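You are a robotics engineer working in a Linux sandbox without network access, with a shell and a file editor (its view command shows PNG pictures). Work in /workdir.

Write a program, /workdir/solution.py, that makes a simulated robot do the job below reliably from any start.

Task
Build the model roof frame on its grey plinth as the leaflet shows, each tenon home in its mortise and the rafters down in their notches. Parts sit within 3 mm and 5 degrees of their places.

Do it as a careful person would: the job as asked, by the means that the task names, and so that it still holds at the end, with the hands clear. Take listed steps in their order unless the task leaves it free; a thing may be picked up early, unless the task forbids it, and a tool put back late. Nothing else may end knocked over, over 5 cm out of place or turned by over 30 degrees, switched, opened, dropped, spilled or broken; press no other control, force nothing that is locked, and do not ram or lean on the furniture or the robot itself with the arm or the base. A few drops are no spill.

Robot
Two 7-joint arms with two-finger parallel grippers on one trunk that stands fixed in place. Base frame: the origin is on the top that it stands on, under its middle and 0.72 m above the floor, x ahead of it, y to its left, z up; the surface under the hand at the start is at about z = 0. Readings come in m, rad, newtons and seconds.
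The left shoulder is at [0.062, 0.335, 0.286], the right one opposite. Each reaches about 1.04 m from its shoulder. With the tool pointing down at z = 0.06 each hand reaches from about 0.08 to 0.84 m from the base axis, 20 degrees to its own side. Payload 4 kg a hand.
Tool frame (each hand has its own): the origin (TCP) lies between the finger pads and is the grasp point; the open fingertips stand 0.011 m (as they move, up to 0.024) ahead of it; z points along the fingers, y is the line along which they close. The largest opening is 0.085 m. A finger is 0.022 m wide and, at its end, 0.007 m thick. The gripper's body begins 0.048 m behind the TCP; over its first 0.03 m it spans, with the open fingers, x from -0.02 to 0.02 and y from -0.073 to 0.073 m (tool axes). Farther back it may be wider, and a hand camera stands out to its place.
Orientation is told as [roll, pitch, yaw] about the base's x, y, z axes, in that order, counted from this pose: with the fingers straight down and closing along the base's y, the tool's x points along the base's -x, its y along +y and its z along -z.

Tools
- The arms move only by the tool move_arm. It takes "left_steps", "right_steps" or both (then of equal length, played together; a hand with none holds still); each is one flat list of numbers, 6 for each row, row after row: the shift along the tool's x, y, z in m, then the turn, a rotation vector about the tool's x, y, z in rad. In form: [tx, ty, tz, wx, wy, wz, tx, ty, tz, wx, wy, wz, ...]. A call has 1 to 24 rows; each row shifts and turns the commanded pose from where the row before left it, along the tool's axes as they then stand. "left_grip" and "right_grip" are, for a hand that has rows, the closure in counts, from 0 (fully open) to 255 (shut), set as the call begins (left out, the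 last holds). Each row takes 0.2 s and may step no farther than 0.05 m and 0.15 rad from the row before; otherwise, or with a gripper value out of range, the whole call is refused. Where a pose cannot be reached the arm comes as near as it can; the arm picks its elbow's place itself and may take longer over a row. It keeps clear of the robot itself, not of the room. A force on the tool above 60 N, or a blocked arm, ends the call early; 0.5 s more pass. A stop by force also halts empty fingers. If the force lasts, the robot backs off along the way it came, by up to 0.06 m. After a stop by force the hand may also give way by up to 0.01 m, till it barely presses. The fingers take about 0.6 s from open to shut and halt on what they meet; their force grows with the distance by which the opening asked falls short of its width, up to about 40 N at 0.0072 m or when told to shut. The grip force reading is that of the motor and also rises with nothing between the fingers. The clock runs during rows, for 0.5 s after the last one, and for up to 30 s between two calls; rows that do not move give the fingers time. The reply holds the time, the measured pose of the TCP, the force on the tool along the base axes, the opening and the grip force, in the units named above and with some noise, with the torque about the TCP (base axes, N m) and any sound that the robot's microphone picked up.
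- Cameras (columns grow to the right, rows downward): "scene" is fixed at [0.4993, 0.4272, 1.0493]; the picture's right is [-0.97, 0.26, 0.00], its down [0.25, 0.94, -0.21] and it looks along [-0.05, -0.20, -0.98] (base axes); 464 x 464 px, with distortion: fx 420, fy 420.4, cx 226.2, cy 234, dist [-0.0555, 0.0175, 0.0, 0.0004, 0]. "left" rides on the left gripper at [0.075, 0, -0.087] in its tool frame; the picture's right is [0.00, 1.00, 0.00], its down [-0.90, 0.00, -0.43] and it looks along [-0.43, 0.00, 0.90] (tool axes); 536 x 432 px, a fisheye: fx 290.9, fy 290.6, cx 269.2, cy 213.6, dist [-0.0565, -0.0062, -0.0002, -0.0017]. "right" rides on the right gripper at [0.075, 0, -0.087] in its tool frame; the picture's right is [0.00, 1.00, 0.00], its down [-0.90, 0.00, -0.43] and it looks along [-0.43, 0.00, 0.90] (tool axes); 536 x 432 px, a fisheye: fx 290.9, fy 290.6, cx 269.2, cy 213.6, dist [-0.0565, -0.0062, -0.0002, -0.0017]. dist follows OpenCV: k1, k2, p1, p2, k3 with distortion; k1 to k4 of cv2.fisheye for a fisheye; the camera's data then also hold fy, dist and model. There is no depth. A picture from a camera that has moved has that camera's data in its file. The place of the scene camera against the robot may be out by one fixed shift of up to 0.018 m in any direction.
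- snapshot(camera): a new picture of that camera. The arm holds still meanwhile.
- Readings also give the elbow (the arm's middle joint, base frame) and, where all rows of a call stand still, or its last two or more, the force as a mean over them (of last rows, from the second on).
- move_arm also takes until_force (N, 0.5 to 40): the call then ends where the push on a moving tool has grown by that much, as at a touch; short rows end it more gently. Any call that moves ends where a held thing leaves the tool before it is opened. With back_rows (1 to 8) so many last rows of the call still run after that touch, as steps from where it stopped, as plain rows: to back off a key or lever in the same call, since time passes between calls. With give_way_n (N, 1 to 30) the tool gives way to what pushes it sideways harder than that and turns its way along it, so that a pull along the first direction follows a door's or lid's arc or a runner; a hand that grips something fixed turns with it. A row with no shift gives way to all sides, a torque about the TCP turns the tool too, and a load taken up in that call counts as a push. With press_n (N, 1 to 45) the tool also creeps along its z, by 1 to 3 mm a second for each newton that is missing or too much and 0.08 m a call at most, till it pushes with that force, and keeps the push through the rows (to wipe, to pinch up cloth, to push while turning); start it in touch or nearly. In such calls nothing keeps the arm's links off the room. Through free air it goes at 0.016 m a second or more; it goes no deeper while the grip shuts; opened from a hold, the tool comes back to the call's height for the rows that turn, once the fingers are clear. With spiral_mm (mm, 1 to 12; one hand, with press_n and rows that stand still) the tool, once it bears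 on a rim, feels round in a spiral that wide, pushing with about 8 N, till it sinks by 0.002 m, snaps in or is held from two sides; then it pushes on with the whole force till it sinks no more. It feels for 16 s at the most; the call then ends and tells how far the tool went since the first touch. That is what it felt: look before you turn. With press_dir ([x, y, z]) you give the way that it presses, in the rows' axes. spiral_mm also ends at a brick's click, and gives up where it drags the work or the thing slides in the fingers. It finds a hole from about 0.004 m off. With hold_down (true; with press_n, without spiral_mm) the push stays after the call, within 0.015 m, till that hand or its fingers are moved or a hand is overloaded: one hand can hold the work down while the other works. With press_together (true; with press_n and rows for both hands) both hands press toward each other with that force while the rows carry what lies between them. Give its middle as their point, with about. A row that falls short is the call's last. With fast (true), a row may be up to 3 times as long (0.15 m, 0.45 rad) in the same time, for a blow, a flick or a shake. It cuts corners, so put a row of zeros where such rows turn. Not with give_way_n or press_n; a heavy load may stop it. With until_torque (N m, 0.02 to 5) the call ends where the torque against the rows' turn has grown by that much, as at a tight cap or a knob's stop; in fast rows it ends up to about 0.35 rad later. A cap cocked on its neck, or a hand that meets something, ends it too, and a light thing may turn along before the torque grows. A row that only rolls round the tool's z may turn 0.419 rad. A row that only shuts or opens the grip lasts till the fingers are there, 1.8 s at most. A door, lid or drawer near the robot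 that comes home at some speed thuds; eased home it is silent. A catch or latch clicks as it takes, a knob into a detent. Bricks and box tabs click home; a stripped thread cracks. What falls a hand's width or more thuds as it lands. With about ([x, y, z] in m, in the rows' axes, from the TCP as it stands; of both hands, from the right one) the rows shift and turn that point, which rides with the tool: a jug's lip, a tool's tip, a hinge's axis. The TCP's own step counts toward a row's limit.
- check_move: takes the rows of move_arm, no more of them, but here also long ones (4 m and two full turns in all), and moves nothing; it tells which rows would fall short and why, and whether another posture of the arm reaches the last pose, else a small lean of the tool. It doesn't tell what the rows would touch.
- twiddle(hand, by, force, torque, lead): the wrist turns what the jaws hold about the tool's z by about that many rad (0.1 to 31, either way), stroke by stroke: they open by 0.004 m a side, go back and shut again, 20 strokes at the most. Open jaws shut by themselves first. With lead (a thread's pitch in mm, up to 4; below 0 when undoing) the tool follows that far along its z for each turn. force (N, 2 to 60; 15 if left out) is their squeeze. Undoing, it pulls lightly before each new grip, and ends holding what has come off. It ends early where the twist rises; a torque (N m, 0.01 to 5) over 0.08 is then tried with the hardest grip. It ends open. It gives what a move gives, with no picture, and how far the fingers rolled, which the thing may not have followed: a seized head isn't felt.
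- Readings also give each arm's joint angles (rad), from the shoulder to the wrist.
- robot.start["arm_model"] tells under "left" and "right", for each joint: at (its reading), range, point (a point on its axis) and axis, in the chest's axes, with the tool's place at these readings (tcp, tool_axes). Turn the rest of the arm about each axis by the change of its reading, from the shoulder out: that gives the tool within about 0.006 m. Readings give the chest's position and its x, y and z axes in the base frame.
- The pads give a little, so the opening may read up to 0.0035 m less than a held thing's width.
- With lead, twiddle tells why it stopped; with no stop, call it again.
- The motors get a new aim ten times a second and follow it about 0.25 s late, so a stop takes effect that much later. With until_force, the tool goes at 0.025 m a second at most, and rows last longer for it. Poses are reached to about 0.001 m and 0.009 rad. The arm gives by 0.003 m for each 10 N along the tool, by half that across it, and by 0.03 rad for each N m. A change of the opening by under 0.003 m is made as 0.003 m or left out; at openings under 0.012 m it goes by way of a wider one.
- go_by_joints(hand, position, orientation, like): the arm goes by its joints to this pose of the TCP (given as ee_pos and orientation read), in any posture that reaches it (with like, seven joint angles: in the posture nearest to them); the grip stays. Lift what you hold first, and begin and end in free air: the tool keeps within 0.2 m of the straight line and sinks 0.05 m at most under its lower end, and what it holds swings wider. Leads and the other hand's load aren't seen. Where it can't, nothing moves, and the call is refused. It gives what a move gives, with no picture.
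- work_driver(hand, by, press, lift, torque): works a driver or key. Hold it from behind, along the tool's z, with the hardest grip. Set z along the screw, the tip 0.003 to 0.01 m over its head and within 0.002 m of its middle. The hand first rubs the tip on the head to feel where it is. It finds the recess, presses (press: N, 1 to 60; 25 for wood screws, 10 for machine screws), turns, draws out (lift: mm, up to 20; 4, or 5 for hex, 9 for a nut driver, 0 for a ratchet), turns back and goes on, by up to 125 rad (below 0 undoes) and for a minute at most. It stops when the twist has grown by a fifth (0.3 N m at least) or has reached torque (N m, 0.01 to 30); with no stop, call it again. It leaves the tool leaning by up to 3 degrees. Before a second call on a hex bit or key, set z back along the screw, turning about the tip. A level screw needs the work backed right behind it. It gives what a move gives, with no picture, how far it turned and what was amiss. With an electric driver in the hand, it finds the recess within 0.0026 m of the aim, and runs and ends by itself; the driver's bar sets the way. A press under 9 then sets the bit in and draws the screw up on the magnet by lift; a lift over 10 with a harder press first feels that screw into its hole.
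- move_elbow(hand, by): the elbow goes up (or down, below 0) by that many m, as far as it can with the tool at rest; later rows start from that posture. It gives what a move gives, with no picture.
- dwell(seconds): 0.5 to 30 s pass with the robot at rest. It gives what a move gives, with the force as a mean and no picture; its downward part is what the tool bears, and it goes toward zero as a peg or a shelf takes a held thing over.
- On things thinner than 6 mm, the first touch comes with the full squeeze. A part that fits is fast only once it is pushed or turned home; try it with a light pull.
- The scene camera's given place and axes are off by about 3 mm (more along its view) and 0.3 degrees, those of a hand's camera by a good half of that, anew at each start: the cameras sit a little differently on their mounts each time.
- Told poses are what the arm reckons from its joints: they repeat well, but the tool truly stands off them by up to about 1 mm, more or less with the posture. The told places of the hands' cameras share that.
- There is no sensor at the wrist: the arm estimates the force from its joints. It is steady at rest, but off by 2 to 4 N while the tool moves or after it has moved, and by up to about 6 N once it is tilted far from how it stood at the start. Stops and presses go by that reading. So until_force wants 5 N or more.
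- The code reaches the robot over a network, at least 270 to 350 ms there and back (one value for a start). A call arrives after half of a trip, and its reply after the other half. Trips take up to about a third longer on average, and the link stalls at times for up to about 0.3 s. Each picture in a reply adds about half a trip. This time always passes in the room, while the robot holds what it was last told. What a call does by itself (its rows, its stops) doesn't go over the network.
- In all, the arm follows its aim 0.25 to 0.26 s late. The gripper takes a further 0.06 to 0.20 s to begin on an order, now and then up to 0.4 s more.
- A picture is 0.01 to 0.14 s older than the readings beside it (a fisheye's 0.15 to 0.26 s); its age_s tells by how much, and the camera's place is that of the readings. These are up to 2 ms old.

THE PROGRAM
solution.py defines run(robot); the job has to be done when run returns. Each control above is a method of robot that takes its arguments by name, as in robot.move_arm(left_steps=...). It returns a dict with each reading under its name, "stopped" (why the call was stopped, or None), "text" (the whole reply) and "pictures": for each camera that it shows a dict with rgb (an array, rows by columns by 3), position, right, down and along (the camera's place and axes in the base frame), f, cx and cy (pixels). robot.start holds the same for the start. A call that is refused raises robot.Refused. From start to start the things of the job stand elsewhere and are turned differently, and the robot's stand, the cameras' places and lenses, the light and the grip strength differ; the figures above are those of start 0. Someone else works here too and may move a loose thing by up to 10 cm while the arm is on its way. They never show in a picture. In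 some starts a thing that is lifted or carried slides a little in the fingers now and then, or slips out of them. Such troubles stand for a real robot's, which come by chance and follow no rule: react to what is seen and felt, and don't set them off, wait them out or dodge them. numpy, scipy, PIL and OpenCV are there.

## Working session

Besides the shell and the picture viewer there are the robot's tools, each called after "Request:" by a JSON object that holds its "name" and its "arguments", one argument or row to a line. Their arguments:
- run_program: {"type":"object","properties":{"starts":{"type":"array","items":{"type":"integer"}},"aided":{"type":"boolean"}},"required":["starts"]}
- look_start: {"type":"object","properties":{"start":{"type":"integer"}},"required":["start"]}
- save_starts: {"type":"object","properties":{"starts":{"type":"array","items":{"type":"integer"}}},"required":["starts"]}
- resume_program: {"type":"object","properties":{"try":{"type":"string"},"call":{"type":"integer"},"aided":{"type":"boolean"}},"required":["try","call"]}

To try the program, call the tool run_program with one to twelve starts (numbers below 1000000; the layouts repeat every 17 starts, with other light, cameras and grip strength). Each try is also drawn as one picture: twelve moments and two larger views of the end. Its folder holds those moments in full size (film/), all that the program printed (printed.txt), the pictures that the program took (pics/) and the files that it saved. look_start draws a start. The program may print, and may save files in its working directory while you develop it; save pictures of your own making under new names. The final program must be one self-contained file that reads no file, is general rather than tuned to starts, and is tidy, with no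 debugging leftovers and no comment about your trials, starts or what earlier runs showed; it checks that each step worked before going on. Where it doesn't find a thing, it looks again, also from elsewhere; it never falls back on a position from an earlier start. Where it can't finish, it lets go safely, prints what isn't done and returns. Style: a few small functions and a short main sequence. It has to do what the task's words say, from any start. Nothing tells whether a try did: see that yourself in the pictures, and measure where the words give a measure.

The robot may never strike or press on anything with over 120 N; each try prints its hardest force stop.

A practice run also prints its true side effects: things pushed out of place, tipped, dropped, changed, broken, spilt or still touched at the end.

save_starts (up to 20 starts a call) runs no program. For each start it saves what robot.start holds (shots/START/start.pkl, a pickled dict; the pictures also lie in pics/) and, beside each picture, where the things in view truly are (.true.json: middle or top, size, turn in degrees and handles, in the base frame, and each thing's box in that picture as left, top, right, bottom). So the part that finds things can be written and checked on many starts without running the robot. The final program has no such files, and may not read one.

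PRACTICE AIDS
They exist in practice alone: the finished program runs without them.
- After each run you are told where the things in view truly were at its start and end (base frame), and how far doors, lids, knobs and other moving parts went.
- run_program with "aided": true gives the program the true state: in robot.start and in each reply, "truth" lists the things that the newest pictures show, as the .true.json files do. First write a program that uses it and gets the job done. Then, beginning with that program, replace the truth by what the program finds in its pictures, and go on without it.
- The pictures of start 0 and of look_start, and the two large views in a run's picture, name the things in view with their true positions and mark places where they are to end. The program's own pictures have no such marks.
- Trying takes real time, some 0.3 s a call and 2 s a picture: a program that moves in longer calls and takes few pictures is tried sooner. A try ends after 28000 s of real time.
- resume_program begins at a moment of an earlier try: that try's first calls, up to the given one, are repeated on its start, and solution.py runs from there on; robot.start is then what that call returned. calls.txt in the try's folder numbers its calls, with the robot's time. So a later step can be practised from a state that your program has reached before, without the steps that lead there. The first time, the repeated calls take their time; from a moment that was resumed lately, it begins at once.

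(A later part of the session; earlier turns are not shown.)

```bash
cd /workdir; cat src/d_arm.py src/e_find.py
```

```text
# ---------------------------------------------------------------- the arm

class Trouble(Exception):
    """A step went wrong; it may be tried again."""


def pointing_down(x, y, z, yaw):
    return shift(x, y, z) @ turn(Z, yaw) @ turn(Y, 180)


class Arm:
    """One arm: its commanded pose (aim), its measured pose (told) and its camera."""

    def __init__(self, robot, side):
        self.robot, self.side = robot, side
        self.read(robot.start)
        self.aim = self.told
        model = robot.start['arm_model'][side]
        shoulder, elbow, wrist = np.array(model['point'])[1::2] * 1000
        self.shoulder = shoulder + np.array(robot.start['chest position']) * 1000
        self.upper, self.fore = norm(elbow - shoulder), norm(wrist - elbow)
        self.length = norm(np.array(model['tcp']) * 1000 - wrist)
        self.mount = Frame(inv(self.told) @ camera_pose(robot.start['pictures'][side]))

    def read(self, reply):
        self.told = shift(*np.array(reply[self.side + '_ee_pos']) * 1000)
        self.told[:3, :3] = Rotation.from_euler('xyz', reply[self.side + '_orientation']).as_matrix()
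        self.told = self.told @ turn(Y, 180)
        self.opening = reply[self.side + '_width'] * 1000
        self.force = np.array(reply[self.side + '_force'])
        self.elbow = np.array(reply[self.side + '_elbow']) * 1000

    def posture(self, T):
        """Distance from shoulder to wrist, and the wrist's bend and roll (degrees), with the elbow up."""
        to_wrist = T[:3, 3] - self.length * T[:3, 2] - self.shoulder
        span = norm(to_wrist)
        hinge = np.cross(Z, to_wrist) / norm(to_wrist[:2])
        droop = np.arccos(np.clip((span ** 2 + self.fore ** 2 - self.upper ** 2) / (2 * span * self.fore), -1, 1))
        forearm = turn(hinge, np.degrees(droop))[:3, :3] @ to_wrist / span
        axis = np.cross(T[:3, 2], forearm)
        return span, np.degrees(np.arccos(forearm @ T[:3, 2])), np.degrees(np.arctan2(axis @ T[:3, 0], axis @ T[:3, 1]))

    def reaches(self, T, ease):
        span, bend, roll = self.posture(T)
        return 261 - 2 * ease < span < self.upper + self.fore - 6 + ease and 8 - ease < bend < 110 + ease \
            and abs(roll) < 150 + 3 * ease

    def within_reach(self, T):
        """The pose shifted toward or away from the shoulder as far as the arm's reach needs."""
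        *level, up = T[:3, 3] - self.length * T[:3, 2] - self.shoulder
        span = np.clip(norm([*level, up]), 262, self.upper + self.fore - 7)
        return shift(*np.array(level) * (np.sqrt(span ** 2 - up ** 2) / norm(level) - 1), 0) @ T

    def between(self, A, B, step=45.):
        """Poses from A to B on a straight line, rolling the way round that the wrist allows."""
        roll = self.posture(B)[2] - self.posture(A)[2]
        swing = gap(A, B @ turn(Z, -roll))[3:]
        whole = norm(swing + np.radians(roll) * Z)
        count = int(max(norm(B[:3, 3] - A[:3, 3]) / step, whole / (step / 330)) - 1e-6) + 1
        poses = []
        for s in np.arange(1, count + 1) / count:
            poses.append(A @ twist(np.r_[0, 0, 0, swing * s]) @ turn(Z, roll * s))
            poses[-1][:3, 3] = A[:3, 3] + s * (B[:3, 3] - A[:3, 3])
        return poses

    def move(self, *goals, opening=None, step=45., **options):
        """Goes through the goals; returns why it stopped early, or None."""
        poses = [self.aim]
        for goal in goals:
            poses += self.between(poses[-1], goal, step)
        if opening is not None:
            options[self.side + '_grip'] = int(np.clip(255 - 3 * opening, 0, 255))
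        for first in range(0, len(poses) - 1, 24):
            leg = poses[first:first + 25]
            rows = np.array([gap(a, b) for a, b in zip(leg, leg[1:])]) * np.repeat([.001, 1], 3)
            reply = self.robot.move_arm(**{self.side + '_steps': rows.ravel().tolist()}, **options)
            self.read(reply)
            self.aim = leg[-1]
            if reply['stopped'] or 'out of reach' in reply['text']:
                self.aim = self.stopped_at(leg) if 'as was asked' in str(reply['stopped']) else self.told
                return reply['stopped'] or 'out of reach'
        drift = gap(self.aim, self.told)
        if norm(self.force) < 4.5 and norm(drift[:3]) < 3:
            self.aim = self.aim @ twist(.35 * drift)

    def stopped_at(self, leg):
        """The commanded pose after a touch: on the rows' line, as far along as the tool got."""
        poses = [T for a, b in zip(leg, leg[1:]) for T in self.between(a, b, max(.1, norm(gap(a, b)[:3]) / 20))]
        return min([leg[0]] + poses, key=lambda T: norm(T[:3, 3] - self.told[:3, 3]))

    def raise_elbow(self):
        """Brings the elbow back up if it has sagged to one side."""
        to_wrist = self.told[:3, 3] - self.length * self.told[:3, 2] - self.shoulder
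        span = norm(to_wrist)
        along = min((span ** 2 + self.upper ** 2 - self.fore ** 2) / (2 * span), self.upper)
        top = self.shoulder[2] + (along * to_wrist[2] + np.sqrt(self.upper ** 2 - along ** 2) * norm(to_wrist[:2])) / span
        if top - self.elbow[2] > 20:
            print('  elbow', top - self.elbow[2], np.degrees(STATE['last']['left_joint angles']).round())  # dbg
            self.read(self.robot.move_elbow(hand=self.side, by=(top - self.elbow[2] - 3) / 1000))
            print('  elbow', top - self.elbow[2], np.degrees(STATE['last']['left_joint angles']).round(), deg(gap(self.aim, self.told)))  # dbg

    def look(self):
        picture = self.robot.snapshot(camera=self.side)['pictures'][self.side]
        return View(picture, self.told, self.mount, self.opening)


# ---------------------------------------------------------------- finding things

TABLE = 100, 1050, -20, 440


def ground_points(area, step, z):
    x, y = np.meshgrid(np.arange(area[0], area[1], step), np.arange(area[2], area[3], step))
    return np.stack([x, y, np.full_like(x, z, float)], -1)


def greenness(rgb):
    return (rgb[..., 1] - rgb[..., 0]) / (rgb.sum(-1) + 30)


# Each wood's colour against the plinth's, as log red/green, log green/blue and log brightness, and the leeway.
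WOODS = {LONG: ((.35, .5, -.8), (.17, .35, .6)), TIE: ((.33, .35, -.25), (.11, .25, .8)),
         PURLIN: ((.21, .45, -.1), (.14, .17, .8)), RAFTER: ((.06, .25, .1), (.2, .25, .7))}
WOODS[SHORT] = WOODS[LONG]


def likeness(view, rgb, shape):
    r, g, b = np.moveaxis(np.log((rgb + 2) / view.mount.white), -1, 0)
    colour, leeway = np.float32(WOODS[shape])
    return np.exp(-(((np.stack([r - g, g - b, g], -1) - colour) / leeway) ** 2).sum(-1))


def outline(mask, points):
    """Pose, length and width of the rectangle round the mask's largest patch; None without one."""
    count, labels, stats, _ = cv2.connectedComponentsWithStats(mask.astype(np.uint8))
    if count < 2:
        return None
    patch = points[labels == 1 + stats[1:, cv2.CC_STAT_AREA].argmax()]
    (x, y), (a, b), angle = cv2.minAreaRect(patch[:, :2].astype(np.float32))
    angle = (angle + 90 * (b > a) + 90) % 180 - 90
    return shift(x, y, patch[0, 2]) @ turn(Z, angle), max(a, b), min(a, b)


def find_mat(view):
    points = ground_points((0, 1200, -600, 600), 4, 9)
    uv = view.project(points)
    green = (greenness(view.sample(uv)) > .04) & view.covers(uv) & (view.sample(uv)[..., 1] > view.sample(uv)[..., 2])
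    return outline(cv2.morphologyEx(green.astype(np.uint8), cv2.MORPH_CLOSE, np.ones((11, 11))), points)


def find_plinth(views, mat):
    """The plinth's rough pose: the large grey patch on the mat."""
    points = apply(mat, ground_points((-340, 340, -150, 150), 2, 22))
    votes = seen = 0
    for view in views:
        uv = view.project(points)
        rgb = view.sample(uv)
        valid = view.covers(uv) & (rgb.max(-1) > 70)
        votes = votes + valid * (rgb.min(-1) > .65 * rgb.max(-1)) * (greenness(rgb) < .03)
        seen = seen + valid
    grey = cv2.morphologyEx((votes > .5 * seen).astype(np.uint8), cv2.MORPH_OPEN, np.ones((5, 5)))
    return outline(grey, points)


class Evidence:
    """How well the pictures show a wood's colour, or an edge of some direction, over each spot of the table."""

    STEP, PAD, HALF, SCALE = 2, 66, 400, 230

    def __init__(self, views):
        self.corner = np.array(TABLE[::2], float)
        self.size = ((np.array(TABLE[1::2]) - self.corner) // self.STEP).astype(int)
        self.rays = ground_points((-self.HALF, self.HALF) * 2, 1, -self.SCALE) / self.SCALE
        self.views = views
        self.rgb, self.gradients, self.weights = zip(*map(self.straight_down, views))
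        self.features, self.levels = {}, {}

    def straight_down(self, view):
        """Colours, gradients and weights of a picture redrawn as if it looked straight down."""
        eye = view.camera()[:3, 3]
        uv = view.project(eye + self.rays)
        rgb = view.sample(uv)
        coarse = eye + 400 * self.rays[4::8, 4::8]
        hand = hidden(coarse.reshape(-1, 3), eye, grown(placed(view.T, view.hand), 2)).reshape(coarse.shape[:2])
        weight = (view.covers(uv) & ~hand.repeat(8, 0).repeat(8, 1)) / norm(self.rays) ** 3
        wood = cv2.dilate((greenness(rgb / view.mount.white * 170) < 0).astype(np.float32), np.ones((5, 5)))
        gx, gy = (cv2.Sobel(rgb, -1, *order, scale=.25) for order in ((1, 0), (0, 1)))
        return rgb, [(a * b).sum(-1) * wood for a, b in ((gx, gx), (gx, gy), (gy, gy))], weight.astype(np.float32)

    def edges(self, tangent):
        way = np.array(tangent[:2]) + (tangent[2] * self.rays[..., :2] if tangent[2] else 0)
        c, s = np.moveaxis(way / (norm(way)[..., None] + 1e-9), -1, 0).astype(np.float32)
        for xx, xy, yy in self.gradients:
            lengthwise = abs(c * c * xx + 2 * c * s * xy + s * s * yy)
            clear = np.maximum(np.sqrt(abs(xx + yy - lengthwise)) - np.sqrt(lengthwise) - 3, 0)
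            yield cv2.dilate(clear / (clear + 10), np.ones((3, 3)))

    def level(self, z, feature):
        """The map at height z for a feature: a shape (its colour) or an edge's direction."""
        if feature not in self.features:
            maps = self.edges(feature) if isinstance(feature, tuple) else map(
                likeness, self.views, self.rgb, itertools.repeat(feature))
            self.features[feature] = [(255 * image).astype(np.uint8) for image in maps]
        if (z, feature) not in self.levels:
            total, weights = 0, 1e-7
            for view, *images in zip(self.views, self.weights, self.features[feature]):
                eye = view.camera()[:3, 3]
                k = self.SCALE / max(eye[2] - z, 20)
                origin = (self.corner - self.PAD * self.STEP - eye[:2]) * k + self.HALF
                w, e = (cv2.warpAffine(image, np.c_[np.eye(2) * k * self.STEP, origin], self.size + 2 * self.PAD,
                                       flags=cv2.WARP_INVERSE_MAP | cv2.INTER_LINEAR) for image in images)
                total, weights = total + w * e * k, weights + w * k
            self.levels[z, feature] = (total / weights).astype(np.uint8)
        return self.levels[z, feature]

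    def mean(self, points, features):
        total = np.zeros(self.size[::-1], np.uint16)
        for point, feature in zip(points, features):
            i, j = np.round(point[:2] / self.STEP).astype(int) + self.PAD
            total += self.level(round(point[2] / 3) * 3, feature)[j:j + self.size[1], i:i + self.size[0]]
        return total * np.float32(1 / 255 / len(points))

    def score(self, shape, T):
        """Match of the shape's colour and its upper and upright edges, for the pose T shifted to each spot."""
        top = (np.maximum(shape.n1 @ T[2, :3], shape.n2 @ T[2, :3]) > .5) & ~shape.concave
        index = top | (abs(shape.tangents @ T[2, :3]) > .9) & (shape.length > 25)
        ways = shape.tangents[index] @ T[:3, :3].T
        ways = np.round(4 * ways * np.sign(ways @ (.0101, .1003, 1))[:, None]) + 0.
        edges = self.mean(apply(T, shape.points[index]), map(tuple, ways))
        return edges * (.3 + .7 * self.mean(apply(T, shape.core), itertools.repeat(shape)))

    def peaks(self, shape, poses, count):
        """The best few places of the shape, among the given poses and all their shifts."""
        best, which = np.zeros(self.size[::-1], np.float32), np.zeros(self.size[::-1], int)
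        for number, T in enumerate(poses):
            score = self.score(shape, T)
            which[score > best] = number
            best = np.maximum(best, score)
        found = []
        for _ in range(count):
            j, i = np.unravel_index(best.argmax(), best.shape)
            found.append(shift(*(self.corner + self.STEP * np.array([i, j]))) @ poses[which[j, i]])
            cv2.circle(best, (i, j), 5, 0, -1)
        return found


class Swarm:
    """Random search for a part in any pose, in the redrawn pictures with the known parts blanked."""

    GROUNDS = np.array([0, 9, 21, 31, 117, 133])

    def __init__(self, evidence, shape, known):
        self.shape, self.images, self.blur = shape, [], None
        self.index = RANDOM.choice(np.flatnonzero(shape.length > 4), 56, replace=False)
        for view, rgb, (xx, xy, yy), weight in zip(evidence.views, evidence.rgb, evidence.gradients, evidence.weights):
            eye, weight, colour = np.float32(view.camera()[:3, 3]), weight.copy(), likeness(view, rgb, shape)
            for solid in [b for part in known if part.shape is not PLINTH and not part.held for b in part.boxes()]:
                cv2.fillConvexPoly(weight, cv2.convexHull(self.pixels(eye, wire(grown([solid], 1), 999))[1]), 0)
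            strength = np.sqrt(xx + yy)
            gain = np.maximum(strength - 3, 0) / (strength + 7) / (xx + yy + 1e-6) * cv2.dilate(colour, np.ones((5, 5))) ** .5
            contrast = np.maximum(colour - .8 * cv2.GaussianBlur(colour, (0, 0), 15), 0)
            self.images.append((eye, np.dstack([yy - xx, -2 * xy]) * gain[..., None], contrast, weight))

    @staticmethod
    def pixels(eye, points):
        rays = (points[..., :2] - eye[:2]) / np.maximum(eye[2] - points[..., 2:], 9)
        return rays, np.clip(Evidence.HALF + .5 + Evidence.SCALE * rays, 0, 2 * Evidence.HALF - 1).astype(np.int32)

    def focus(self, blur):
        """Makes the maps of edge direction, colour and weight; without a blur only the colour will count."""
        self.blur, self.maps = blur, []
        for eye, edges, colour, weight in self.images:
            near, wide = (cv2.GaussianBlur(edges, (0, 0), sigma) for sigma in (.1 + .6 * blur, 2 + 2.5 * blur))
            self.maps.append((eye, np.dstack([(near - .8 * wide) * weight[..., None], colour * weight, weight])))

    def look(self, points):
        for eye, image in self.maps:
            rays, ij = self.pixels(eye, points)
            yield eye, rays, image.reshape(-1, 4).take(ij[..., 1] * len(image) + ij[..., 0], 0)

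    def colour(self, points):
        total = sum(found for _, _, found in self.look(points))
        return total[..., 2] / (total[..., 3] + .3)

    def score(self, poses):
        shape, R, t = self.shape, np.float32(poses[:, :3, :3]).transpose(0, 2, 1), np.float32(poses[:, None, :3, 3])
        colour = self.colour(np.float32(shape.core) @ R + t).mean(1)
        sunk = np.minimum((poses[:, 2] @ shape.corners.T).min(1) + 2, 0) / 100
        if not self.blur:
            return colour + sunk
        points, tangents, *normals = (np.float32(a[self.index]) @ R for a in (shape.points, shape.tangents, shape.n1, shape.n2))
        total, weights = 0, 0
        for eye, rays, found in self.look(points + t):
            front = np.maximum(*(np.einsum('nmi,nmi->nm', eye - t - points, n) for n in normals)) > 0
            u, v = np.moveaxis(tangents[..., :2] + tangents[..., 2:] * rays, -1, 0)
            total += front * (found[..., 0] * (u * u - v * v) + found[..., 1] * 2 * u * v) / (u * u + v * v + .02)
            weights += front * found[..., 3]
        return (.15 + colour) * total.sum(1) / (weights.sum(1) + 20) + sunk

    def seeds(self, count):
        """Poses on the wood's colour, most of them nearly level and resting on something."""
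        spots = np.float32(RANDOM.uniform((*TABLE[::2], 0), (*TABLE[1::2], 170), (2 * count, 3)))
        chance = self.colour(spots).astype(float) ** 3
        yaws, tilts = Z * RANDOM.uniform(0, 7, (count, 1)), RANDOM.normal(0, (.7, .7, 0), (count, 3)) * RANDOM.random((count, 1)) ** 3
        R = Rotation.from_rotvec(yaws) * Rotation.from_rotvec(tilts) * Rotation.create_group('O')[RANDOM.integers(24, size=count)]
        poses = batch(R, RANDOM.choice(spots, count, p=chance / chance.sum()) - R.apply(RANDOM.choice(self.shape.core, count)))
        over = (poses[:, 2] @ self.shape.corners.T).min(1)[:, None] - self.GROUNDS
        poses[:, 2, 3] -= over[np.arange(count), abs(over).argmin(1)] * (RANDOM.random(count) < .8)
        return poses

    def shaken(self, poses, mm):
        """The poses, each shifted, turned or flipped about one of the shape's boxes."""
        count = len(poses)
        which = RANDOM.integers(len(self.shape.boxes), size=count)
        frames, halves = (np.array(a)[which] for a in zip(*self.shape.boxes))
        step = RANDOM.normal(0, mm, (count, 6)) * RANDOM.random((count, 1)) * (RANDOM.random((count, 6)) < .45)
        flip = RANDOM.choice(np.eye(3), count) * RANDOM.choice(4, (count, 1), p=(.91, .03, .03, .03)) * np.pi / 2
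        lever = np.sqrt(norm(halves)[:, None] ** 2 - halves ** 2) + 5
        return poses @ frames @ batch(Rotation.from_rotvec(step[:, 3:] / lever + flip), step[:, :3] * (1 + halves / 40)) @ inv(frames)

    def peaks(self, count):
        """The best few poses that differ; the better ones breed as the search narrows."""
        self.focus(0)
        poses = self.seeds(300000)
        for blur, keep, mm, rounds in ((0, 15000, 10, 15), (3, 6000, 8, 25), (2, 2000, 6, 40), (1, 600, 5, 60), (1, 200, 5, 100)):
            self.focus(blur)
            best = np.concatenate([self.score(some) for some in np.array_split(poses, 20)])
            order = np.argsort(-best)[np.arange(keep) if keep > 2000 else np.arange(keep) ** 2 // keep]
            poses, best = poses[order], best[order]
            for _ in range(rounds):
                tried = self.shaken(poses, mm)
                score = self.score(tried)
                poses, best = np.where((score > best)[:, None, None], tried, poses), np.maximum(score, best)
        found = []
        for T in poses[np.argsort(-best)]:
            if all(norm(self.shape.corners @ (T - other).T).mean() > 4 for other in found):
                found.append(T)
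        return found[:count]


def resting(shape, R, ground):
    """The pose R raised so that the shape just touches the ground."""
    return shift(0, 0, ground - apply(R, shape.points)[:, 2].min()) @ R


def paint(views, part, others):
    """How well the colours inside the part's outline fit its wood."""
    values = [0.]
    for view in views:
        points = apply(view.pose_of(part), part.shape.core)
        cover = placed(view.T, view.hand) + [b for other in others if other is not part for b in other.boxes()]
        uv = view.project(points)
        uv = uv[view.covers(uv) & ~hidden(points, view.camera()[:3, 3], cover)]
        if len(uv):
            values += list(likeness(view, view.sample(uv), part.shape))
    return np.mean(values)


def best_views(views, T):
    """The views that see a place from nearest and most steeply."""
    def rank(view):
        sight = view.camera()[:3, 3] - T[:3, 3]
        blocked = hidden(T[None, :3, 3], view.camera()[:3, 3], placed(view.T, view.hand))[0]
        return norm(sight) ** 2 / sight[2] * (1 + .5 * blocked + 2 * ~view.covers(view.project(T[:3, 3]), 30))
    return sorted(views, key=rank)[:4]


def loosely(part, mm, degrees):
    """The spread of a resting part's pose. Its height and lean are known best, but a beam may roll off an edge."""
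    up = abs(part.T[2, :3])
    return spread(mm * (1 - .6 * up), degrees * (.3 + .7 * np.maximum(up, X * (part.shape in BEAMS))))


def in_fingers(T, mm, degrees):
    """The spread of a held part's pose: it can slide and turn on the pads, but hardly leave their plane."""
    across = abs(T[1, :3])
    return spread(mm + (.3 - mm) * across, .4 + (degrees - .4) * across)


def distance(points, boxes):
    """Each point's least distance to the boxes; below zero inside."""
    frames, halves = map(np.array, zip(*boxes))
    out = abs((points - frames[:, None, :3, 3]) @ frames[:, :3, :3]) - halves[:, None]
    return (norm(np.maximum(out, 0)) + np.minimum(out.max(-1), 0)).min(0)


def overlaps(part, others):
    return (distance(apply(part.T, part.shape.core), [b for other in others for b in other.boxes()]) < 4.5).mean() > .35


def settle(views, shape, T, others):
    """The best fit near the pose T, also over a beam's four faces or over both kinds of upright post."""
    starts = [Part(shape, shift(x, y) @ T) for x, y in ((0, 0), (5, 0), (-5, 0), (0, 5), (0, -5))]
    if shape in BEAMS:
        starts = starts[:1] + [Part(shape, T @ turn(X, roll)) for roll in (90, 180, 270)]
    if shape is LONG and T[2, 2] > .9:
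        starts += [Part(SHORT, part.T @ shift(0, 0, LONG.low[2] - SHORT.low[2])) for part in starts]

    def worth(part):
        adjust(views, [part], {part: loosely(part, 4, 5)}, others, (4, 3, 3, 2, 2, 1.5, 1.2))
        share, count = support(views, [part], others)
        return (share - .4) * count
    return max(starts, key=worth)


def refit(view, part, others):
    """How well a loose part matches one picture, and its pose there; it may have shifted or rolled a little."""
    def fit_from(T):
        rival = Part(part.shape, T)
        adjust([view], [rival], {rival: loosely(rival, 2, 1.5)}, others)
        share, count = support([view], [rival], others)
        return share * count / (count + 2), rival.T

    best = fit_from(part.T)
    if best[0] > .8:
        return best
    rolls = range(0, 360, 90) if part.shape in BEAMS else [0]
    rival = max((fit_from(shift(x, y) @ part.T @ turn(X, roll)) for roll in rolls for x in range(-15, 16, 5) for y in range(-15, 16, 5)),
                key=lambda fit: fit[0])
    return rival if rival[0] > max(best[0] + .1, .7) else best


def credit(views, part, others):
    """How far to believe in a part: by its edges in all the views and in the second best, and by its colour."""
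    shares = [support([view], [part], others) for view in views]
    second = sorted(share * count / (count + 8) for share, count in shares)[-2]
    return (support(views, [part], others)[0] + second) / 2 * min(1, paint(views, part, others) / .2)


def find_parts(views, shape, guesses, wanted, known, least):
    """Up to the wanted number of parts of one shape, clear of the known ones and of each other."""
    fits, found = [], []
    for T in guesses:
        if not overlaps(Part(shape, T), known + [part for value, part in fits if value > .76]):
            part = settle(best_views(views, T), shape, T, known)
            fits.append((credit(best_views(views, T), part, known), part))
    for value, part in sorted(fits, key=lambda fit: -fit[0]):
        if value > least and part.shape is shape and len(found) < wanted and not overlaps(part, known + found):
            part.value = value  # dbg
            part.T = max(equals(shape, part.T), key=lambda T: T[2, 2])
            found.append(part)
    return found


def usual_poses(shape, plinth):
    """Posts and rafters in their holders, which are square to the plinth, and beams on the table or mat."""
    if shape in BEAMS:
        return [resting(shape, turn(Z, yaw), ground) for yaw in np.arange(0, 180, 1.) for ground in (1, 10)]
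    return [resting(shape, turn(Z, heading(plinth) + 90 * (shape is RAFTER)), 11)]
```

```bash
cd /workdir; cat src/f_plan.py
```

```text
# ---------------------------------------------------------------- the leaflet

class Step:
    """A part's place on the plinth, its joints (mouth, step that carries it) and how deep they go."""

    def __init__(self, shape, pose, depth, joints):
        self.shape, self.pose, self.depth = shape, pose, depth
        self.mouths, self.carriers = np.array([j[0] for j in joints], float), [j[1] for j in joints]


def leaflet():
    posts = {(x, y): Step(LONG, shift(x, y, 45.5), 10, [((x, y, 0), None)]) for x, y in SOCKETS[::-1]}
    ties = {x: Step(TIE, shift(x, 0, 78) @ turn(Z, 90), 31, [((x, y, 101), posts[x, y]) for y in (-55, 55)])
            for x in (85, -85)}
    plates = {y: Step(PURLIN, shift(0, y, 94), 15, [((x, y, 101), posts[x, y]) for x in (-85, 85)]) for y in (-55, 55)}
    kings = {x: Step(SHORT, shift(x, 0, 112), 12, [((x, 0, 86), ties[x])]) for x in (85, -85)}
    ridge = Step(PURLIN, shift(0, 0, 146), 12, [((x, 0, 150), kings[x]) for x in (-85, 85)])
    rafters = [Step(RAFTER, shift(x, 0, 119.5) @ turn(Z, 90), 6,
                    [((x, -55, 102), plates[-55]), ((x, 55, 102), plates[55]), ((x, 0, 154), ridge)])
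               for x in NOTCHES[::-1]]
    return [*posts.values(), *ties.values(), *plates.values(), *kings.values(), ridge, *rafters]


def equals(shape, T):
    """The poses in which the shape fills the same space."""
    return [T @ turn(Z, yaw) @ turn(X, flip) for yaw in range(0, 360, 90 if shape in POSTS else 180)
            for flip in (0, 180)[:1 + (shape is SHORT)]]


def nearest_equal(shape, T, like):
    return min(equals(shape, T), key=lambda pose: norm(gap(pose, like)[3:]))


def misfit(part, T):
    """How far a part is from a pose, in mm and in degrees."""
    error = gap(nearest_equal(part.shape, T, part.T), part.T)
    return norm(error[:3]), np.degrees(norm(error[3:]))


def aligned(T, points, wanted, exact):
    """The pose T moved so that its points come near the wanted ones, and the exact ones onto them."""
    R = np.eye(4)
    R[:3, :3] = Rotation.align_vectors(*(np.vstack([p - p.mean(0), 5 * np.eye(3)]) for p in (wanted, points)))[0].as_matrix()
    return shift(*(wanted - apply(R, points))[exact].mean(0)) @ R @ T


# ---------------------------------------------------------------- grasps and free space

TIP = 24.


def grasp(point, yaw, tilt, depth=0.):
    """The tool's pose with its fingertips so far past a point."""
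    return shift(*point) @ turn(Z, yaw) @ turn(Y, 180 + tilt) @ shift(0, 0, depth - TIP)


def post_grasps(part):
    """Across the body, best below the upper shoulder and in line with the post."""
    frame, half = part.shape.boxes[1]
    for along, yaw, tilt, depth in itertools.product((1, 0, -1), range(0, 360, 90), range(-180, 180, 10), (6, 0, -3)):
        hold = frame @ grasp((0, 0, along * (half[2] - 12)), yaw, tilt, depth)
        yield abs(tilt) / 5 + 6 - depth + 5 * (1 - along), hold, hold, 18


def rafter_grasps(part):
    """By the faces at the apex, or else by the edges of a leg."""
    for yaw, tilt in itertools.product((0, 180), range(-50, 51, 10)):
        yield abs(tilt) / 5, *[grasp((0, 0, 39), yaw, tilt)] * 2, 12
    for (leg, _), side, along, yaw, tilt in itertools.product(RAFTER.boxes[:2], (-90, 90), (-16, 0, 16), (0, 180), range(-50, 51, 10)):
        hold = leg @ turn(X, side) @ grasp((along, 0, 11 * abs(np.sin(np.radians(tilt))) - 4), yaw, tilt)
        yield 25 + abs(tilt) / 10 + along * leg[0, 3] / 200, hold, hold, 16.4


def beam_grasps(part):
    """Across the upper face. A beam that lies far off turns into fingers that lean or stand askew, or has notches."""
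    face = max(range(0, 360, 90), key=lambda roll: (part.T @ turn(X, roll))[2, 2])
    wide, tall = (8, 9) if face % 180 else (9, 8)
    turns = [(lean, 0) for lean in range(-24, 25, 3)] + [(0, skew) for skew in (-45, -30, 30, 45)]
    for (lean, skew), catch in itertools.product(turns, (13, 10, 7.5, 5.5)):
        sin, cos = abs(np.sin(np.radians(lean))), np.cos(np.radians(lean))
        width = 2 * (wide * cos + tall * sin) / np.cos(np.radians(skew)) + 22 * abs(np.tan(np.radians(skew)))
        upright, leaning = turn(X, face), turn(X, face + lean)
        for along, yaw, tilt in itertools.product(np.linspace(-.75, .75, 7) / (1 + abs(skew) / 90), (0, 180), range(-45, 46, 15)):
            point = along * part.shape.high[0], 0, tall * cos - wide * sin - catch + 11 * abs(np.sin(np.radians(tilt)))
            cost = abs(lean) + abs(skew) + abs(tilt) / 4 + 10 * abs(along) + (abs(catch - 5.5 - abs(tilt) / 15) if face else 90 / catch - 7)
            yield cost, leaning @ grasp(point, yaw + skew, tilt), upright @ grasp(point, yaw, tilt), width
    for yaw, tilt in itertools.product((90, 270) * (part.shape is PURLIN), [*range(-55, -10, 5), *range(15, 60, 5)]):
        in_notches = grasp((0, 0, 3.2), yaw, tilt, TIP - fingertip(66)) @ shift(11 * np.sign(tilt), 0, 0)
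        yield 10 + abs(tilt) / 5, in_notches, in_notches, 67


def grasps(part):
    """Cost, the tool's pose on the part before and after the fingers shut, and the width between them."""
    return (post_grasps if part.shape in POSTS else beam_grasps if part.shape in BEAMS else rafter_grasps)(part)


def is_firm(shape, hold):
    """Whether a grasp is good enough to fit the part with."""
    x, y, z = apply(hold, (0, 0, TIP))
    square = abs(hold[1, 1]) > .998
    return shape in POSTS or square and (shape is RAFTER or abs(x) < 40 and z < 1 and hold[2, 2] < -.94)


def lays(part):
    """Cost and pose for letting a part go on the mat, and by how much it then rolls onto its next face."""
    if part.shape not in BEAMS:
        return [(50, turn(Y, 90 * (part.shape in POSTS)), 0)]
    up = -part.T[2] if part.held else part.T[2]
    lying = 90 * round(np.arctan2(abs(up[1]), up[2]) / (np.pi / 2))
    return [(12, turn(X, lying - 50), -40), (100, turn(X, lying), 0)] if lying else [(50, np.eye(4), 0)]


def rolled(shape, T, degrees):
    """The pose T after the part has rolled about its lowest edge."""
    edge = shape.points[apply(T, shape.points)[:, 2].argmin()]
    return T @ shift(*edge) @ turn(X, degrees * np.sign(T[2, 1])) @ shift(*-edge)


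class Body:
    """Boxes and their edges, for measuring gaps."""

    def __init__(self, boxes, ground=()):
        self.solids, self.boxes, self.points = boxes, boxes + list(ground), wire(boxes)

    def gap_to(self, other, T):
        """Least distance to another body at the pose T."""
        seen = apply(inv(T), self.points)
        near = ((seen > other.points.min(0) - 30) & (seen < other.points.max(0) + 30)).all(1)
        return min(distance(apply(T, other.points), self.boxes).min(), distance(seen[near], other.boxes).min(initial=30))


@functools.cache
def body_of_hand(opening):
    return Body(hand_boxes(opening))


def holder_boxes(part):
    """The pieces of rack or stand under an upright post or rafter pair."""
    bars = [box((x, 0, 12), (28, 47, 25)) for x in (-79, 79)]
    pieces = [box((0, 0, 6), (49, 49, 12))] * (part.shape in POSTS) + bars * (part.shape is RAFTER)
    return placed(shift(*part.T[:2, 3], 9) @ turn(Z, heading(part.T)), pieces) * bool(abs(part.T[2, 2]) > .9)


def cheapest(options, surcharge):
    """Total cost and the option (cost, ...) for which it is about the least; (inf, None) if none will do."""
    best, patience = (np.inf, None), 12
    for option in sorted(options, key=lambda option: option[0]):
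        if option[0] >= best[0] or patience == 0:
            break
        total = option[0] + surcharge(*option[1:])
        patience -= total < np.inf
        if total < best[0]:
            best = total, option
    return best
```

```bash
cd /workdir; cat src/g_job.py src/h_main.py
```

```text
# ---------------------------------------------------------------- the work

COUNTS = {RAFTER: 4, LONG: 4, PURLIN: 3, TIE: 2, SHORT: 2}
SURE = .7
SURVEY = [(-120, 125, 175, -90), (-205, 10, 190, -90), (10, 20, 190, -90), (200, 0, 170, -90),
          (180, -10, 170, -260), (-20, 10, 190, -260), (-170, 50, 200, -180), (-160, -40, 175, -135)]


class Job:
    """What is known of the table, and the moves that build the frame."""

    def __init__(self, robot):
        self.robot, self.arm, self.steps = robot, Arm(robot, 'left'), leaflet()
        self.mat = self.mat_size = self.plinth = self.held = self.first_hold = None
        self.loose, self.built, self.holders, self.tours, self.tries, self.fresh = [], {}, [], 0, 0, False

    @property
    def parts(self):
        return [part for part in (self.plinth, *self.built.values(), *self.loose, self.held) if part]

    @property
    def to_do(self):
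        return [step for step in self.steps if step not in self.built]

    def place_of(self, step):
        return self.plinth.T @ step.pose

    # ------------------------------------------------------------ moving

    def room(self, without=None):
        """Everything the hand could touch, with table and mat counted 3 mm low."""
        ground = [box((500, 0, -53), (2000, 2000, 100)), box((*self.arm.shoulder[:2], 150), (130, 130, 420))]
        ground += placed(self.mat, [box((0, 0, -8), (*self.mat_size, 10))])
        solid = [b for part in self.parts if part is not without and not part.held for b in part.boxes()]
        return Body(solid + self.holders, ground)

    def hand(self):
        return Body(hand_boxes(self.arm.opening) + (self.held.boxes() if self.held else []))

    def go(self, *poses, **options):
        """Moves the tool; any stop but a touch that was asked for is trouble."""
        stop = self.arm.move(*poses, **options)
        if stop and 'as was asked' not in stop:
            raise Trouble(stop)
        return stop

    def clear_above(self, T):
        """The tool's pose T, raised until hand and load have room."""
        room, hand = self.room(), self.hand()
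        poses = [self.arm.within_reach(shift(0, 0, lift) @ T) for lift in range(0, 150, 5)]
        return next((pose for pose in poses if room.gap_to(hand, pose) > 12), poses[-1])

    def way_up(self, T):
        """The nearest pose beside T from which hand and load can rise without catching on anything."""
        room, hand = self.room(), self.hand()
        least = min(room.gap_to(hand, T), 4) - 1
        asides = [shift(mm * np.cos(a), mm * np.sin(a)) @ T for mm in (12, 25, 45) for a in np.arange(8) * np.pi / 4]
        for pose in map(self.arm.within_reach, [T, T @ shift(0, 0, -35)] + asides if least > -2.5 else []):
            column = [self.arm.within_reach(shift(0, 0, lift) @ pose) for lift in range(8, 170, 8)]
            if all(room.gap_to(hand, on_way) > least for on_way in self.arm.between(T, pose, 8) + column):
                if norm(gap(T, pose)) > 5: print('  way up', show(T), show(pose))  # dbg
                return pose
        return T

    def travel(self, goal, opening=None):
        """Goes up, across at the least height that clears everything, and down."""
        arm, room, hand = self.arm, self.room(), self.hand()
        arm.raise_elbow()
        start, end = self.way_up(arm.aim), self.way_up(goal)
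        for height in np.arange(min(start[2, 3], end[2, 3]), 420, 15):
            A, B = (arm.within_reach(shift(0, 0, max(0, height - T[2, 3])) @ T) for T in (start, end))
            margin = 6 if norm(gap(A, B) * (1, 1, 1, 200, 200, 200)) < 100 else 16
            if all(room.gap_to(hand, arm.within_reach(T)) > margin for T in [A, B] + arm.between(A, B, 15)):
                return self.go(start, A, *map(arm.within_reach, arm.between(A, B)), end, goal, opening=opening)
        raise Trouble('no free way')

    # ------------------------------------------------------------ looking

    def locate_mat(self):
        picture = self.robot.snapshot(camera='scene')['pictures']['scene']
        found = find_mat(View(picture, np.eye(4), Frame(camera_pose(picture))))
        if found is None or found[1] < 300:
            raise Trouble('the mat is not in view')
        self.mat, self.mat_size = found[0], np.array(found[1:])

    def locate_plinth(self, views):
        """Fits the plinth where it was or where its colour shows; the first fit also calibrates the camera."""
        mount, old = self.arm.mount, self.plinth
        guesses = [old.T] * bool(old) if old else []
        guesses += (find_plinth(views, self.mat) or [])[:1]
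        for guess in guesses:
            plinth = Part(PLINTH, guess)
            cover = [Part(p.shape, guess @ inv(old.T) @ p.T) for p in self.built.values()] + [self.held] * bool(self.held)
            camera = {} if old else {mount: spread(3, .5)}
            adjust(views, [plinth], {plinth: spread((8, 8, .3), (.3, .3, 3)), **camera}, cover, (10, 8, 6, 5, 4, 3, 2, 2))
            adjust(views, [plinth], {plinth: spread((5, 5, .2), (.1, .1, 2)), **camera, **{v: spread(.5, .1) for v in views}}, cover)
            if support(views, [plinth], cover)[0] > .5:
                break
        else:
            raise Trouble('the plinth is not in view')
        for part in self.built.values():
            part.T = plinth.T @ inv(old.T) @ part.T
        if not old:
            patch = apply(plinth.T, ground_points((-60, 60, -40, 20), 10, 0)).reshape(-1, 3)
            mount.white = np.median(np.vstack([view.sample(view.project(patch)) for view in views]), 0)
        self.plinth = plinth

    def tour(self):
        """Pictures of the whole table, from other places each time."""
        if self.mat is None:
            self.locate_mat()
        top = max([122] + [apply(part.T, part.shape.points)[:, 2].max() for part in self.built.values()])
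        top += self.hand().points[:, 2].max() + 30
        aside = min(self.tours, 1) * 30 * np.array([np.cos(2.4 * self.tours), np.sin(2.4 * self.tours)])
        self.tours += 1
        start, views = self.way_up(self.arm.aim) if self.plinth else self.arm.aim, []
        self.go(start, self.arm.within_reach(shift(0, 0, max(0, top + 20 - start[2, 3])) @ start))
        for x, y, z, yaw in SURVEY:
            self.arm.raise_elbow()
            goal = self.arm.within_reach(self.mat @ pointing_down(*(aside + (x, y)), max(z, top), yaw))
            self.go(goal, opening=None if self.held else 85)
            views.append(self.arm.look())
        return views

    def missing(self, shape):
        return COUNTS[shape] - sum(part.shape is shape for part in self.parts)

    def survey(self):
        """Finds the plinth, what stands built on it, and the loose parts, looking twice if any is missing."""
        before, self.loose, self.fresh = self.loose, [], True
        for _ in range(2):
            views = self.tour()
            self.locate_plinth(views)
            self.review(views)
            evidence = Evidence(views)
            for least, shape in itertools.product((SURE, .62, .5), COUNTS):
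                if self.missing(shape):
                    guesses = [part.T for part in before if part.shape is shape]
                    guesses += evidence.peaks(shape, usual_poses(shape, self.plinth.T), self.missing(shape) + 12)
                    guesses += Swarm(evidence, shape, self.parts).peaks(12) if least < SURE else []
                    self.loose += find_parts(views, shape, guesses, self.missing(shape), self.parts, least)
            print('survey', STATE['n'], len(self.built), ' '.join('%s(%d,%d,%d,t%d)' % (p.shape.name[0] + '%.2f' % p.value, *p.T[:3, 3], round(np.degrees(np.arccos(p.T[2, 2])))) for p in self.loose))  # dbg
            if not any(map(self.missing, COUNTS)):
                break
        self.holders = self.holders or [b for part in self.loose for b in holder_boxes(part)]

    def review(self, views):
        """Strikes the topmost parts that are no longer home off the built ones, and adds any that are."""
        ready = [step for step in self.steps if all(c is None or c in self.built for c in step.carriers)]
        for step in ready[::-1]:
            if not any(step in other.carriers for other in self.built):
                part = self.built.pop(step, None) or Part(step.shape, self.place_of(step))
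                if self.missing(step.shape) and self.is_seated(step, part, best_views(views, part.T)):
                    self.built[step] = part

    def measure(self, views, spreads=None):
        """Fits the views to the plinth and what is built, and any given parts ({part: spread}) to the views."""
        free = {**{view: spread(.6, .06) for view in views}, **(spreads or {})}
        adjust(views, list(dict.fromkeys([self.plinth, *self.built.values(), *(spreads or {})])), free, self.parts)

    def is_seated(self, step, part, views):
        """Whether the pictures show the part at home in the step's place."""
        adjust(views, [part], {part: spread(1.2, 1.5)}, self.parts)
        mm, degrees = misfit(part, self.place_of(step))
        share = support(views, [part], self.parts)[0]
        print('  seated %s %.2f' % (part.shape.name, share), deg(gap(nearest_equal(part.shape, self.place_of(step), part.T), part.T)))  # dbg
        place = nearest_equal(part.shape, self.place_of(step), part.T)
        part.T = place @ twist(gap(place, part.T) * (1, 1, 0, 0, 0, 1))
        return share > .55 and mm < 2.5 and degrees < 4.8

    def feel(self, view):
        """Updates the held part's pose in the fingers from a picture; returns whether the picture shows it so."""
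        part, before = self.held, self.held.T
        if self.arm.opening < 5:
            raise Trouble('the %s is not in the fingers' % part.shape.name)
        expected = held_hits(view, part, self.parts)[1]

        def fit_from(T, mm=3., degrees=4.):
            part.T = T
            adjust([view], [part], {part: in_fingers(T, mm, degrees)}, self.parts)
            found, count = held_hits(view, part, self.parts)
            change = [norm(gap(inv(old), inv(part.T)) * (1, 1, 1, 57, 57, 57)) for old in (before, self.first_hold)]
            return np.mean(found / (np.maximum(count, expected) + 1)) - min(change[0], change[1] + 1, 6) / 40, part.T

        fits = [fit_from(before, .3, .4), fit_from(self.first_hold, .3, .4), fit_from(before)]
        for aside in (0, -6, 6, -12, 12):
            fits += [fit_from(shift(aside, 0, slid + 12) @ turn(Y, tipped) @ shift(0, 0, -12) @ self.first_hold)
                     for slid in (0, 3, 6, 10, -5) for tipped in (0, -4, 4, -10, 10)]
            share, part.T = max(fits, key=lambda fit: fit[0])
            if share > .45:
                break
        if share < .62 or norm(deg(gap(inv(before), inv(part.T)))) > .8: print('    feel', STATE['n'], np.array([share] + [f[0] for f in fits[:3]]), deg(gap(inv(before), inv(part.T))))  # dbg
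        return share > .42

    # ------------------------------------------------------------ planning

    def awkwardness(self, room, hand, poses):
        """Cost of tool poses by their reach and their room; inf if one will not do. The limits ease once a part is held."""
        ease = 3 * bool(self.held)
        if not all(T[2, 2] < -.33 + ease / 25 and self.arm.reaches(T, ease) for T in poses):
            return np.inf
        space = min(room.gap_to(hand, T) for T in poses)
        span, _, roll = self.arm.posture(poses[0])
        cost = 2 * max(0, 5 - space) + 10 * max(0, 1.5 - space) + max(0, abs(roll) - 110) / 10 + max(0, 320 - span) / 12
        return np.inf if space < 1.5 - ease else cost

    def rests(self, part):
        """Cost, pose and roll for setting a part down on a free spot of the mat, to be gripped anew."""
        shape, solids, spots, chosen = part.shape, self.room(part).solids, [], []
        lying = wire(placed(resting(shape, lays(part)[0][1], 0), shape.boxes[:2]), 15)
        for x, y, yaw in itertools.product(range(-200, 300, 20), range(-126, 127, 14), (0, 90)):
            T, inland = self.mat @ shift(x, y, 0) @ turn(Z, yaw), self.mat_size / 2 - abs(apply(turn(Z, yaw), lying)[:, :2] + (x, y))
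            if inland.min() > 8 and 250 < norm(T[:2, 3] - self.arm.shoulder[:2]) < 700:
                spots.append((min(45, distance(apply(T, lying), solids).min()) + min(inland.min(), 60) / 6, T))
        for space, T in sorted(spots, key=lambda spot: -spot[0]):
            if space > 22 and all(norm(gap(T, other) * (1, 1, 1, 99, 99, 99)) > 40 for _, other in chosen):
                chosen.append((space + 5 * RANDOM.random(), T))
        return [(cost - space / 4, pose, roll) for space, T in chosen[:12] for cost, lay, roll in lays(part)
                for yaw in (0, 180) for pose in equals(shape, T @ resting(shape, turn(Z, yaw) @ lay, 0))]

    def destination(self, step, hold, width, room, rests):
        """Cost and choice of where a part held so goes next: to the step's place, if there is a step, or to a rest."""
        hand = body_of_hand(round(width) + 3)
        places = [(0, T, None) for T in equals(step.shape, self.place_of(step))] if step else []
        return cheapest(places + rests, lambda T, _: self.awkwardness(room, hand, [T @ hold, shift(0, 0, 45) @ T @ hold]))

    def plan(self, step, part):
        """Cost and choice of the best grasp on a part."""
        here, room, rests, body, onward = self.room(), self.room(part), self.rests(part), Body(part.shape.boxes), {}

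        def surcharge(reach, hold, width, slack):
            T = part.T @ reach
            cost = self.awkwardness(here, body_of_hand(round(width + slack)), [T, T @ shift(0, 0, -20), T @ shift(0, 0, -50)])
            if cost == np.inf:
                return cost
            key = hold.tobytes(), part.shape is step.shape and is_firm(part.shape, reach)
            if key not in onward:
                onward[key] = self.destination(key[1] and step, hold, width if reach is hold else 18, room, rests)[0]
            return cost + onward[key] + (reach is not hold) * 4 * max(0, -room.gap_to(body, T @ inv(hold)))

        return cheapest([(*option, slack) for option in grasps(part) for slack in (12, 5.5)], surcharge)

    # ------------------------------------------------------------ handling

    def choose(self, step):
        """The handiest part for this step, first any that lies on the plinth, or else one that hems it in; and its grasp."""
        def rank(part):
            on_plinth = (abs(apply(inv(self.plinth.T), part.T[:3, 3])[:2]) < PLINTH.high[:2]).all()
            return abs(norm(part.T[:2, 3] - self.arm.shoulder[:2]) - 400) - 999 * on_plinth

        def nearness(part):
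            return min([distance(apply(part.T, part.shape.core), other.boxes()).min() for other in wanted], default=np.inf)

        wanted = sorted([part for part in self.loose if part.shape is step.shape], key=rank)
        neighbours = sorted([part for part in self.loose if part not in wanted and nearness(part) < 70], key=nearness)
        for part in wanted + neighbours:
            cost, choice = self.plan(step, part)
            if choice:
                return part, choice
        raise Trouble('no %s that can be taken' % step.shape.name)

    def approach(self, step):
        """Hovers over a part until the picture shows it where the grasp was planned."""
        for attempt in range(4):
            part, (cost, reach, hold, width, slack) = self.choose(step)
            print('  pick', show(part.T), 'cost %.1f' % cost, show(reach @ turn(Y, 180)), round(width), slack)  # dbg
            self.travel(part.T @ reach @ shift(0, 0, -50), opening=width + slack)
            before = part.T
            share, part.T = refit(self.arm.look(), part, [other for other in self.parts if other is not part])
            print('  hover %.2f' % share, deg(gap(before, part.T)))  # dbg
            if share < (.75 if part.shape in BEAMS and not self.fresh else .48):
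                break
            if max(misfit(part, before)) < 3 and self.arm.reaches(part.T @ reach, 2):
                return part, reach, hold, width
        raise Trouble('the %s is not where it was seen' % part.shape.name)

    def pick(self, step):
        part, reach, hold, width = self.approach(step)
        pose, self.fresh = part.T @ reach, False
        self.go(pose @ shift(0, 0, -22))
        if self.go(pose, until_force=18) and norm(gap(self.arm.told, pose)[:3]) > 4:
            raise Trouble('the fingers met something')
        self.go(pose, opening=0)
        self.loose.remove(part)
        self.held = Part(part.shape, twist(gap(self.arm.told, pose) * (1, 0, 1, 0, 1, 0)) @ inv(hold), held=True)
        self.first_hold, self.tries = self.held.T, 2 * is_firm(part.shape, reach)
        print('  gripped', self.arm.opening, deg(gap(self.arm.told, pose)), self.arm.force)  # dbg
        self.go(self.arm.within_reach(shift(0, 0, 25) @ pose), step=12)
        if not 7 < self.arm.opening < width + 2.7:
            raise Trouble('the grasp missed')

    def release(self, by):
        """Lets go of the part and draws the fingers back."""
        self.go(self.arm.aim, opening=self.arm.opening + by)
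        self.held, back = None, self.arm.aim @ shift(0, 0, -25)
        self.go(back, self.arm.within_reach(shift(0, 0, 30) @ back), step=15)

    def set_down(self, T, roll):
        """Lowers the held part onto the mat at the pose T and lets go."""
        shape = self.held.shape
        self.travel(shift(0, 0, 15) @ T @ inv(self.held.T))
        self.feel(self.arm.look())
        self.go(shift(0, 0, -1.5) @ T @ inv(self.held.T), until_force=8)
        print('  down', deg(gap(T, self.arm.told @ self.held.T)), self.arm.force)  # dbg
        self.release(4 if roll or self.arm.opening > 30 else 9)
        self.loose.append(Part(shape, rolled(shape, T, roll)))
        print('  lies', show(self.loose[-1].T))  # dbg

    def mouths(self, step, hover):
        """Where the step's joints are now, from pictures taken beside them."""
        carriers = [self.built[carrier] for carrier in step.carriers if carrier]
        views = []
        for side in (-1, 1) * (len(carriers) > 1):
            self.travel(self.clear_above(hover @ shift(-45, 35 * side, -10)))
            views.append(self.arm.look())
            self.feel(views[-1])
        if views:
            self.measure(views, {part: spread((.4, .4, .02), (.08, .08, 1)) for part in carriers})
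            print('  carriers', ['%.2f/%d' % support(views, [part], self.parts) for part in carriers])  # dbg
            if any(share < .4 and count > 20 for share, count in (support(views, [part], self.parts) for part in carriers)):
                raise Trouble('the frame is not as it was built')
        mouths = apply(self.plinth.T, step.mouths)
        for i, carrier in enumerate(step.carriers):
            if carrier:
                T = self.built[carrier].T
                mouths[i, :2] = apply(T @ inv(nearest_equal(carrier.shape, self.place_of(carrier), T)), mouths[i])[:2]
        if carriers: print('  mouths', (apply(inv(self.plinth.T), mouths) - step.mouths)[:, :2].ravel())  # dbg
        return mouths

    def fit(self, step, place):
        """Feels the held part into its joints, one after the other, and pushes it home; returns its pose."""
        hover = shift(0, 0, step.depth + 14) @ place
        mouths = self.mouths(step, hover @ inv(self.held.T))
        ends = apply(self.plinth.T, step.mouths) - step.depth * Z
        self.travel(hover @ inv(self.held.T))
        inside, pushes = np.zeros(len(mouths), bool), 0
        for attempt in range(25):
            view = self.arm.look()
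            if not self.feel(view):
                raise Trouble('the %s has slid in the fingers' % step.shape.name)
            self.measure([view])
            pose = view.T @ self.held.T
            offsets = apply(pose @ inv(place), ends) - mouths
            heights = offsets[:, 2]
            inside = heights < np.where(inside, -1.5, -2.6)
            print('   ', STATE['n'], (offsets @ self.plinth.T[:3, :3]).ravel(), 'F', self.arm.force, 'err', deg(gap(self.arm.aim, self.arm.told))[:3], 'view', gap(view.told, view.T)[:3], '%.2f' % support([view], [self.plinth, *self.built.values()], self.parts)[0])  # dbg
            if support([view], [self.plinth, *self.built.values()], self.parts)[0] < .35:
                raise Trouble('the frame is not where it was')
            if pushes and heights.max() < 1 + .4 * pushes - step.depth:
                return pose

            def tool(heights, exact, aside=np.zeros(3)):
                wanted = mouths + np.outer(heights, Z) + np.outer(~inside, aside)
                return view.told @ inv(view.T) @ aligned(place, ends, wanted, exact) @ inv(self.held.T)

            if inside.all() and pushes < 5:
                level = np.ones(len(mouths))
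                self.go(tool(level * heights.mean() - 1, inside), tool(level * (-step.depth - 2), inside), until_force=10)
                pushes += 1
                continue
            sought = ~inside if len(inside) != 2 else np.arange(2) == np.argmin(inside)
            if not sought.any():
                break
            aside = .25 * np.sqrt(attempt) * np.array([np.cos(2.4 * attempt), np.sin(2.4 * attempt), 0])
            over = np.where(inside, -6., 2.5)
            lifted = shift(0, 0, 3 * (heights.min() < 2 and not inside.any())) @ self.arm.told
            self.go(lifted, *[tool(over, sought, aside)] * 2, tool(np.where(sought, -4.5, over), sought, aside), step=10)
            pushes = 0
        raise Trouble('the %s does not go in' % step.shape.name)

    def build(self, step):
        """One go at a step: a part is fitted, or else laid down so that it can be gripped better."""
        if not self.held:
            self.pick(step)
        ready = self.feel(self.arm.look()) and self.tries and self.held.shape is step.shape
        cost, choice = self.destination(ready and step, inv(self.held.T), self.arm.opening, self.room(), self.rests(self.held))
        if choice is None:
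            raise Trouble('the %s cannot be brought anywhere as it is held' % self.held.shape.name)
        _, place, roll = choice
        print('  destination %.1f' % cost, show(place), 'hold', show(inv(self.held.T) @ turn(Y, 180)))  # dbg
        if roll is not None:
            return self.set_down(place, roll)
        self.tries -= 1
        part = Part(step.shape, self.fit(step, place))
        self.release(9)
        view = self.arm.look()
        self.measure([view])
        if not self.is_seated(step, part, [view]):
            raise Trouble('the %s is not seated' % step.shape.name)
        self.built[step] = part

    def recover(self):
        """Gets the hand clear after trouble and looks at everything anew."""
        if self.held:
            self.arm.move(self.arm.aim, opening=0)
            if self.arm.opening < 5:
                self.held = None
        self.arm.move(self.arm.within_reach(shift(0, 0, 15) @ self.arm.aim))
        self.survey()

    def give_up(self):
        """Lays down whatever is still held, on the mat or else where it is, and takes the hand clear."""
        arm, self.tries = self.arm, 0
        if self.held:
            with contextlib.suppress(Trouble):
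                self.build(self.steps[0])
        if self.held:
            arm.move(arm.within_reach(shift(0, 0, -arm.aim[2, 3]) @ arm.aim), until_force=8)
            arm.move(arm.aim, opening=arm.opening + 9)
        arm.move(arm.within_reach(shift(0, 0, 80) @ arm.aim))




def park(arm):
    """Takes the idle arm up and out of the way."""
    arm.move(shift(0, 0, 380 - arm.aim[2, 3]) @ arm.aim, pointing_down(330, -230, 400, -20))


def run(robot):
    job, surveyed, patience = Job(robot), False, 40
    troubles = 0  # dbg
    if restore(job, job.steps): surveyed = not CFG.get('recover')  # dbg
    else:  # dbg
     park(Arm(robot, 'right'))
    while patience > 0 and (job.to_do or not surveyed):
        left = len(job.to_do)
        try:
            if surveyed:
                checkpoint(job, job.steps, job.to_do[0], troubles)  # dbg
                job.build(job.to_do[0])
                surveyed, patience = bool(job.to_do), patience - (len(job.to_do) == left)
            else:
                job.recover()
                surveyed = True
        except (Trouble, robot.Refused) as trouble:
            print('Trouble:', trouble)
            troubles += 1  # dbg
            checkpoint(job, job.steps, (job.to_do or job.steps)[0], troubles)  # dbg
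            surveyed, patience = False, patience - 2
    if patience > 0:
        return print('The frame is built.')
    job.give_up()
    print('Not done:', ', '.join(step.shape.name for step in job.to_do) or 'the last check')
```

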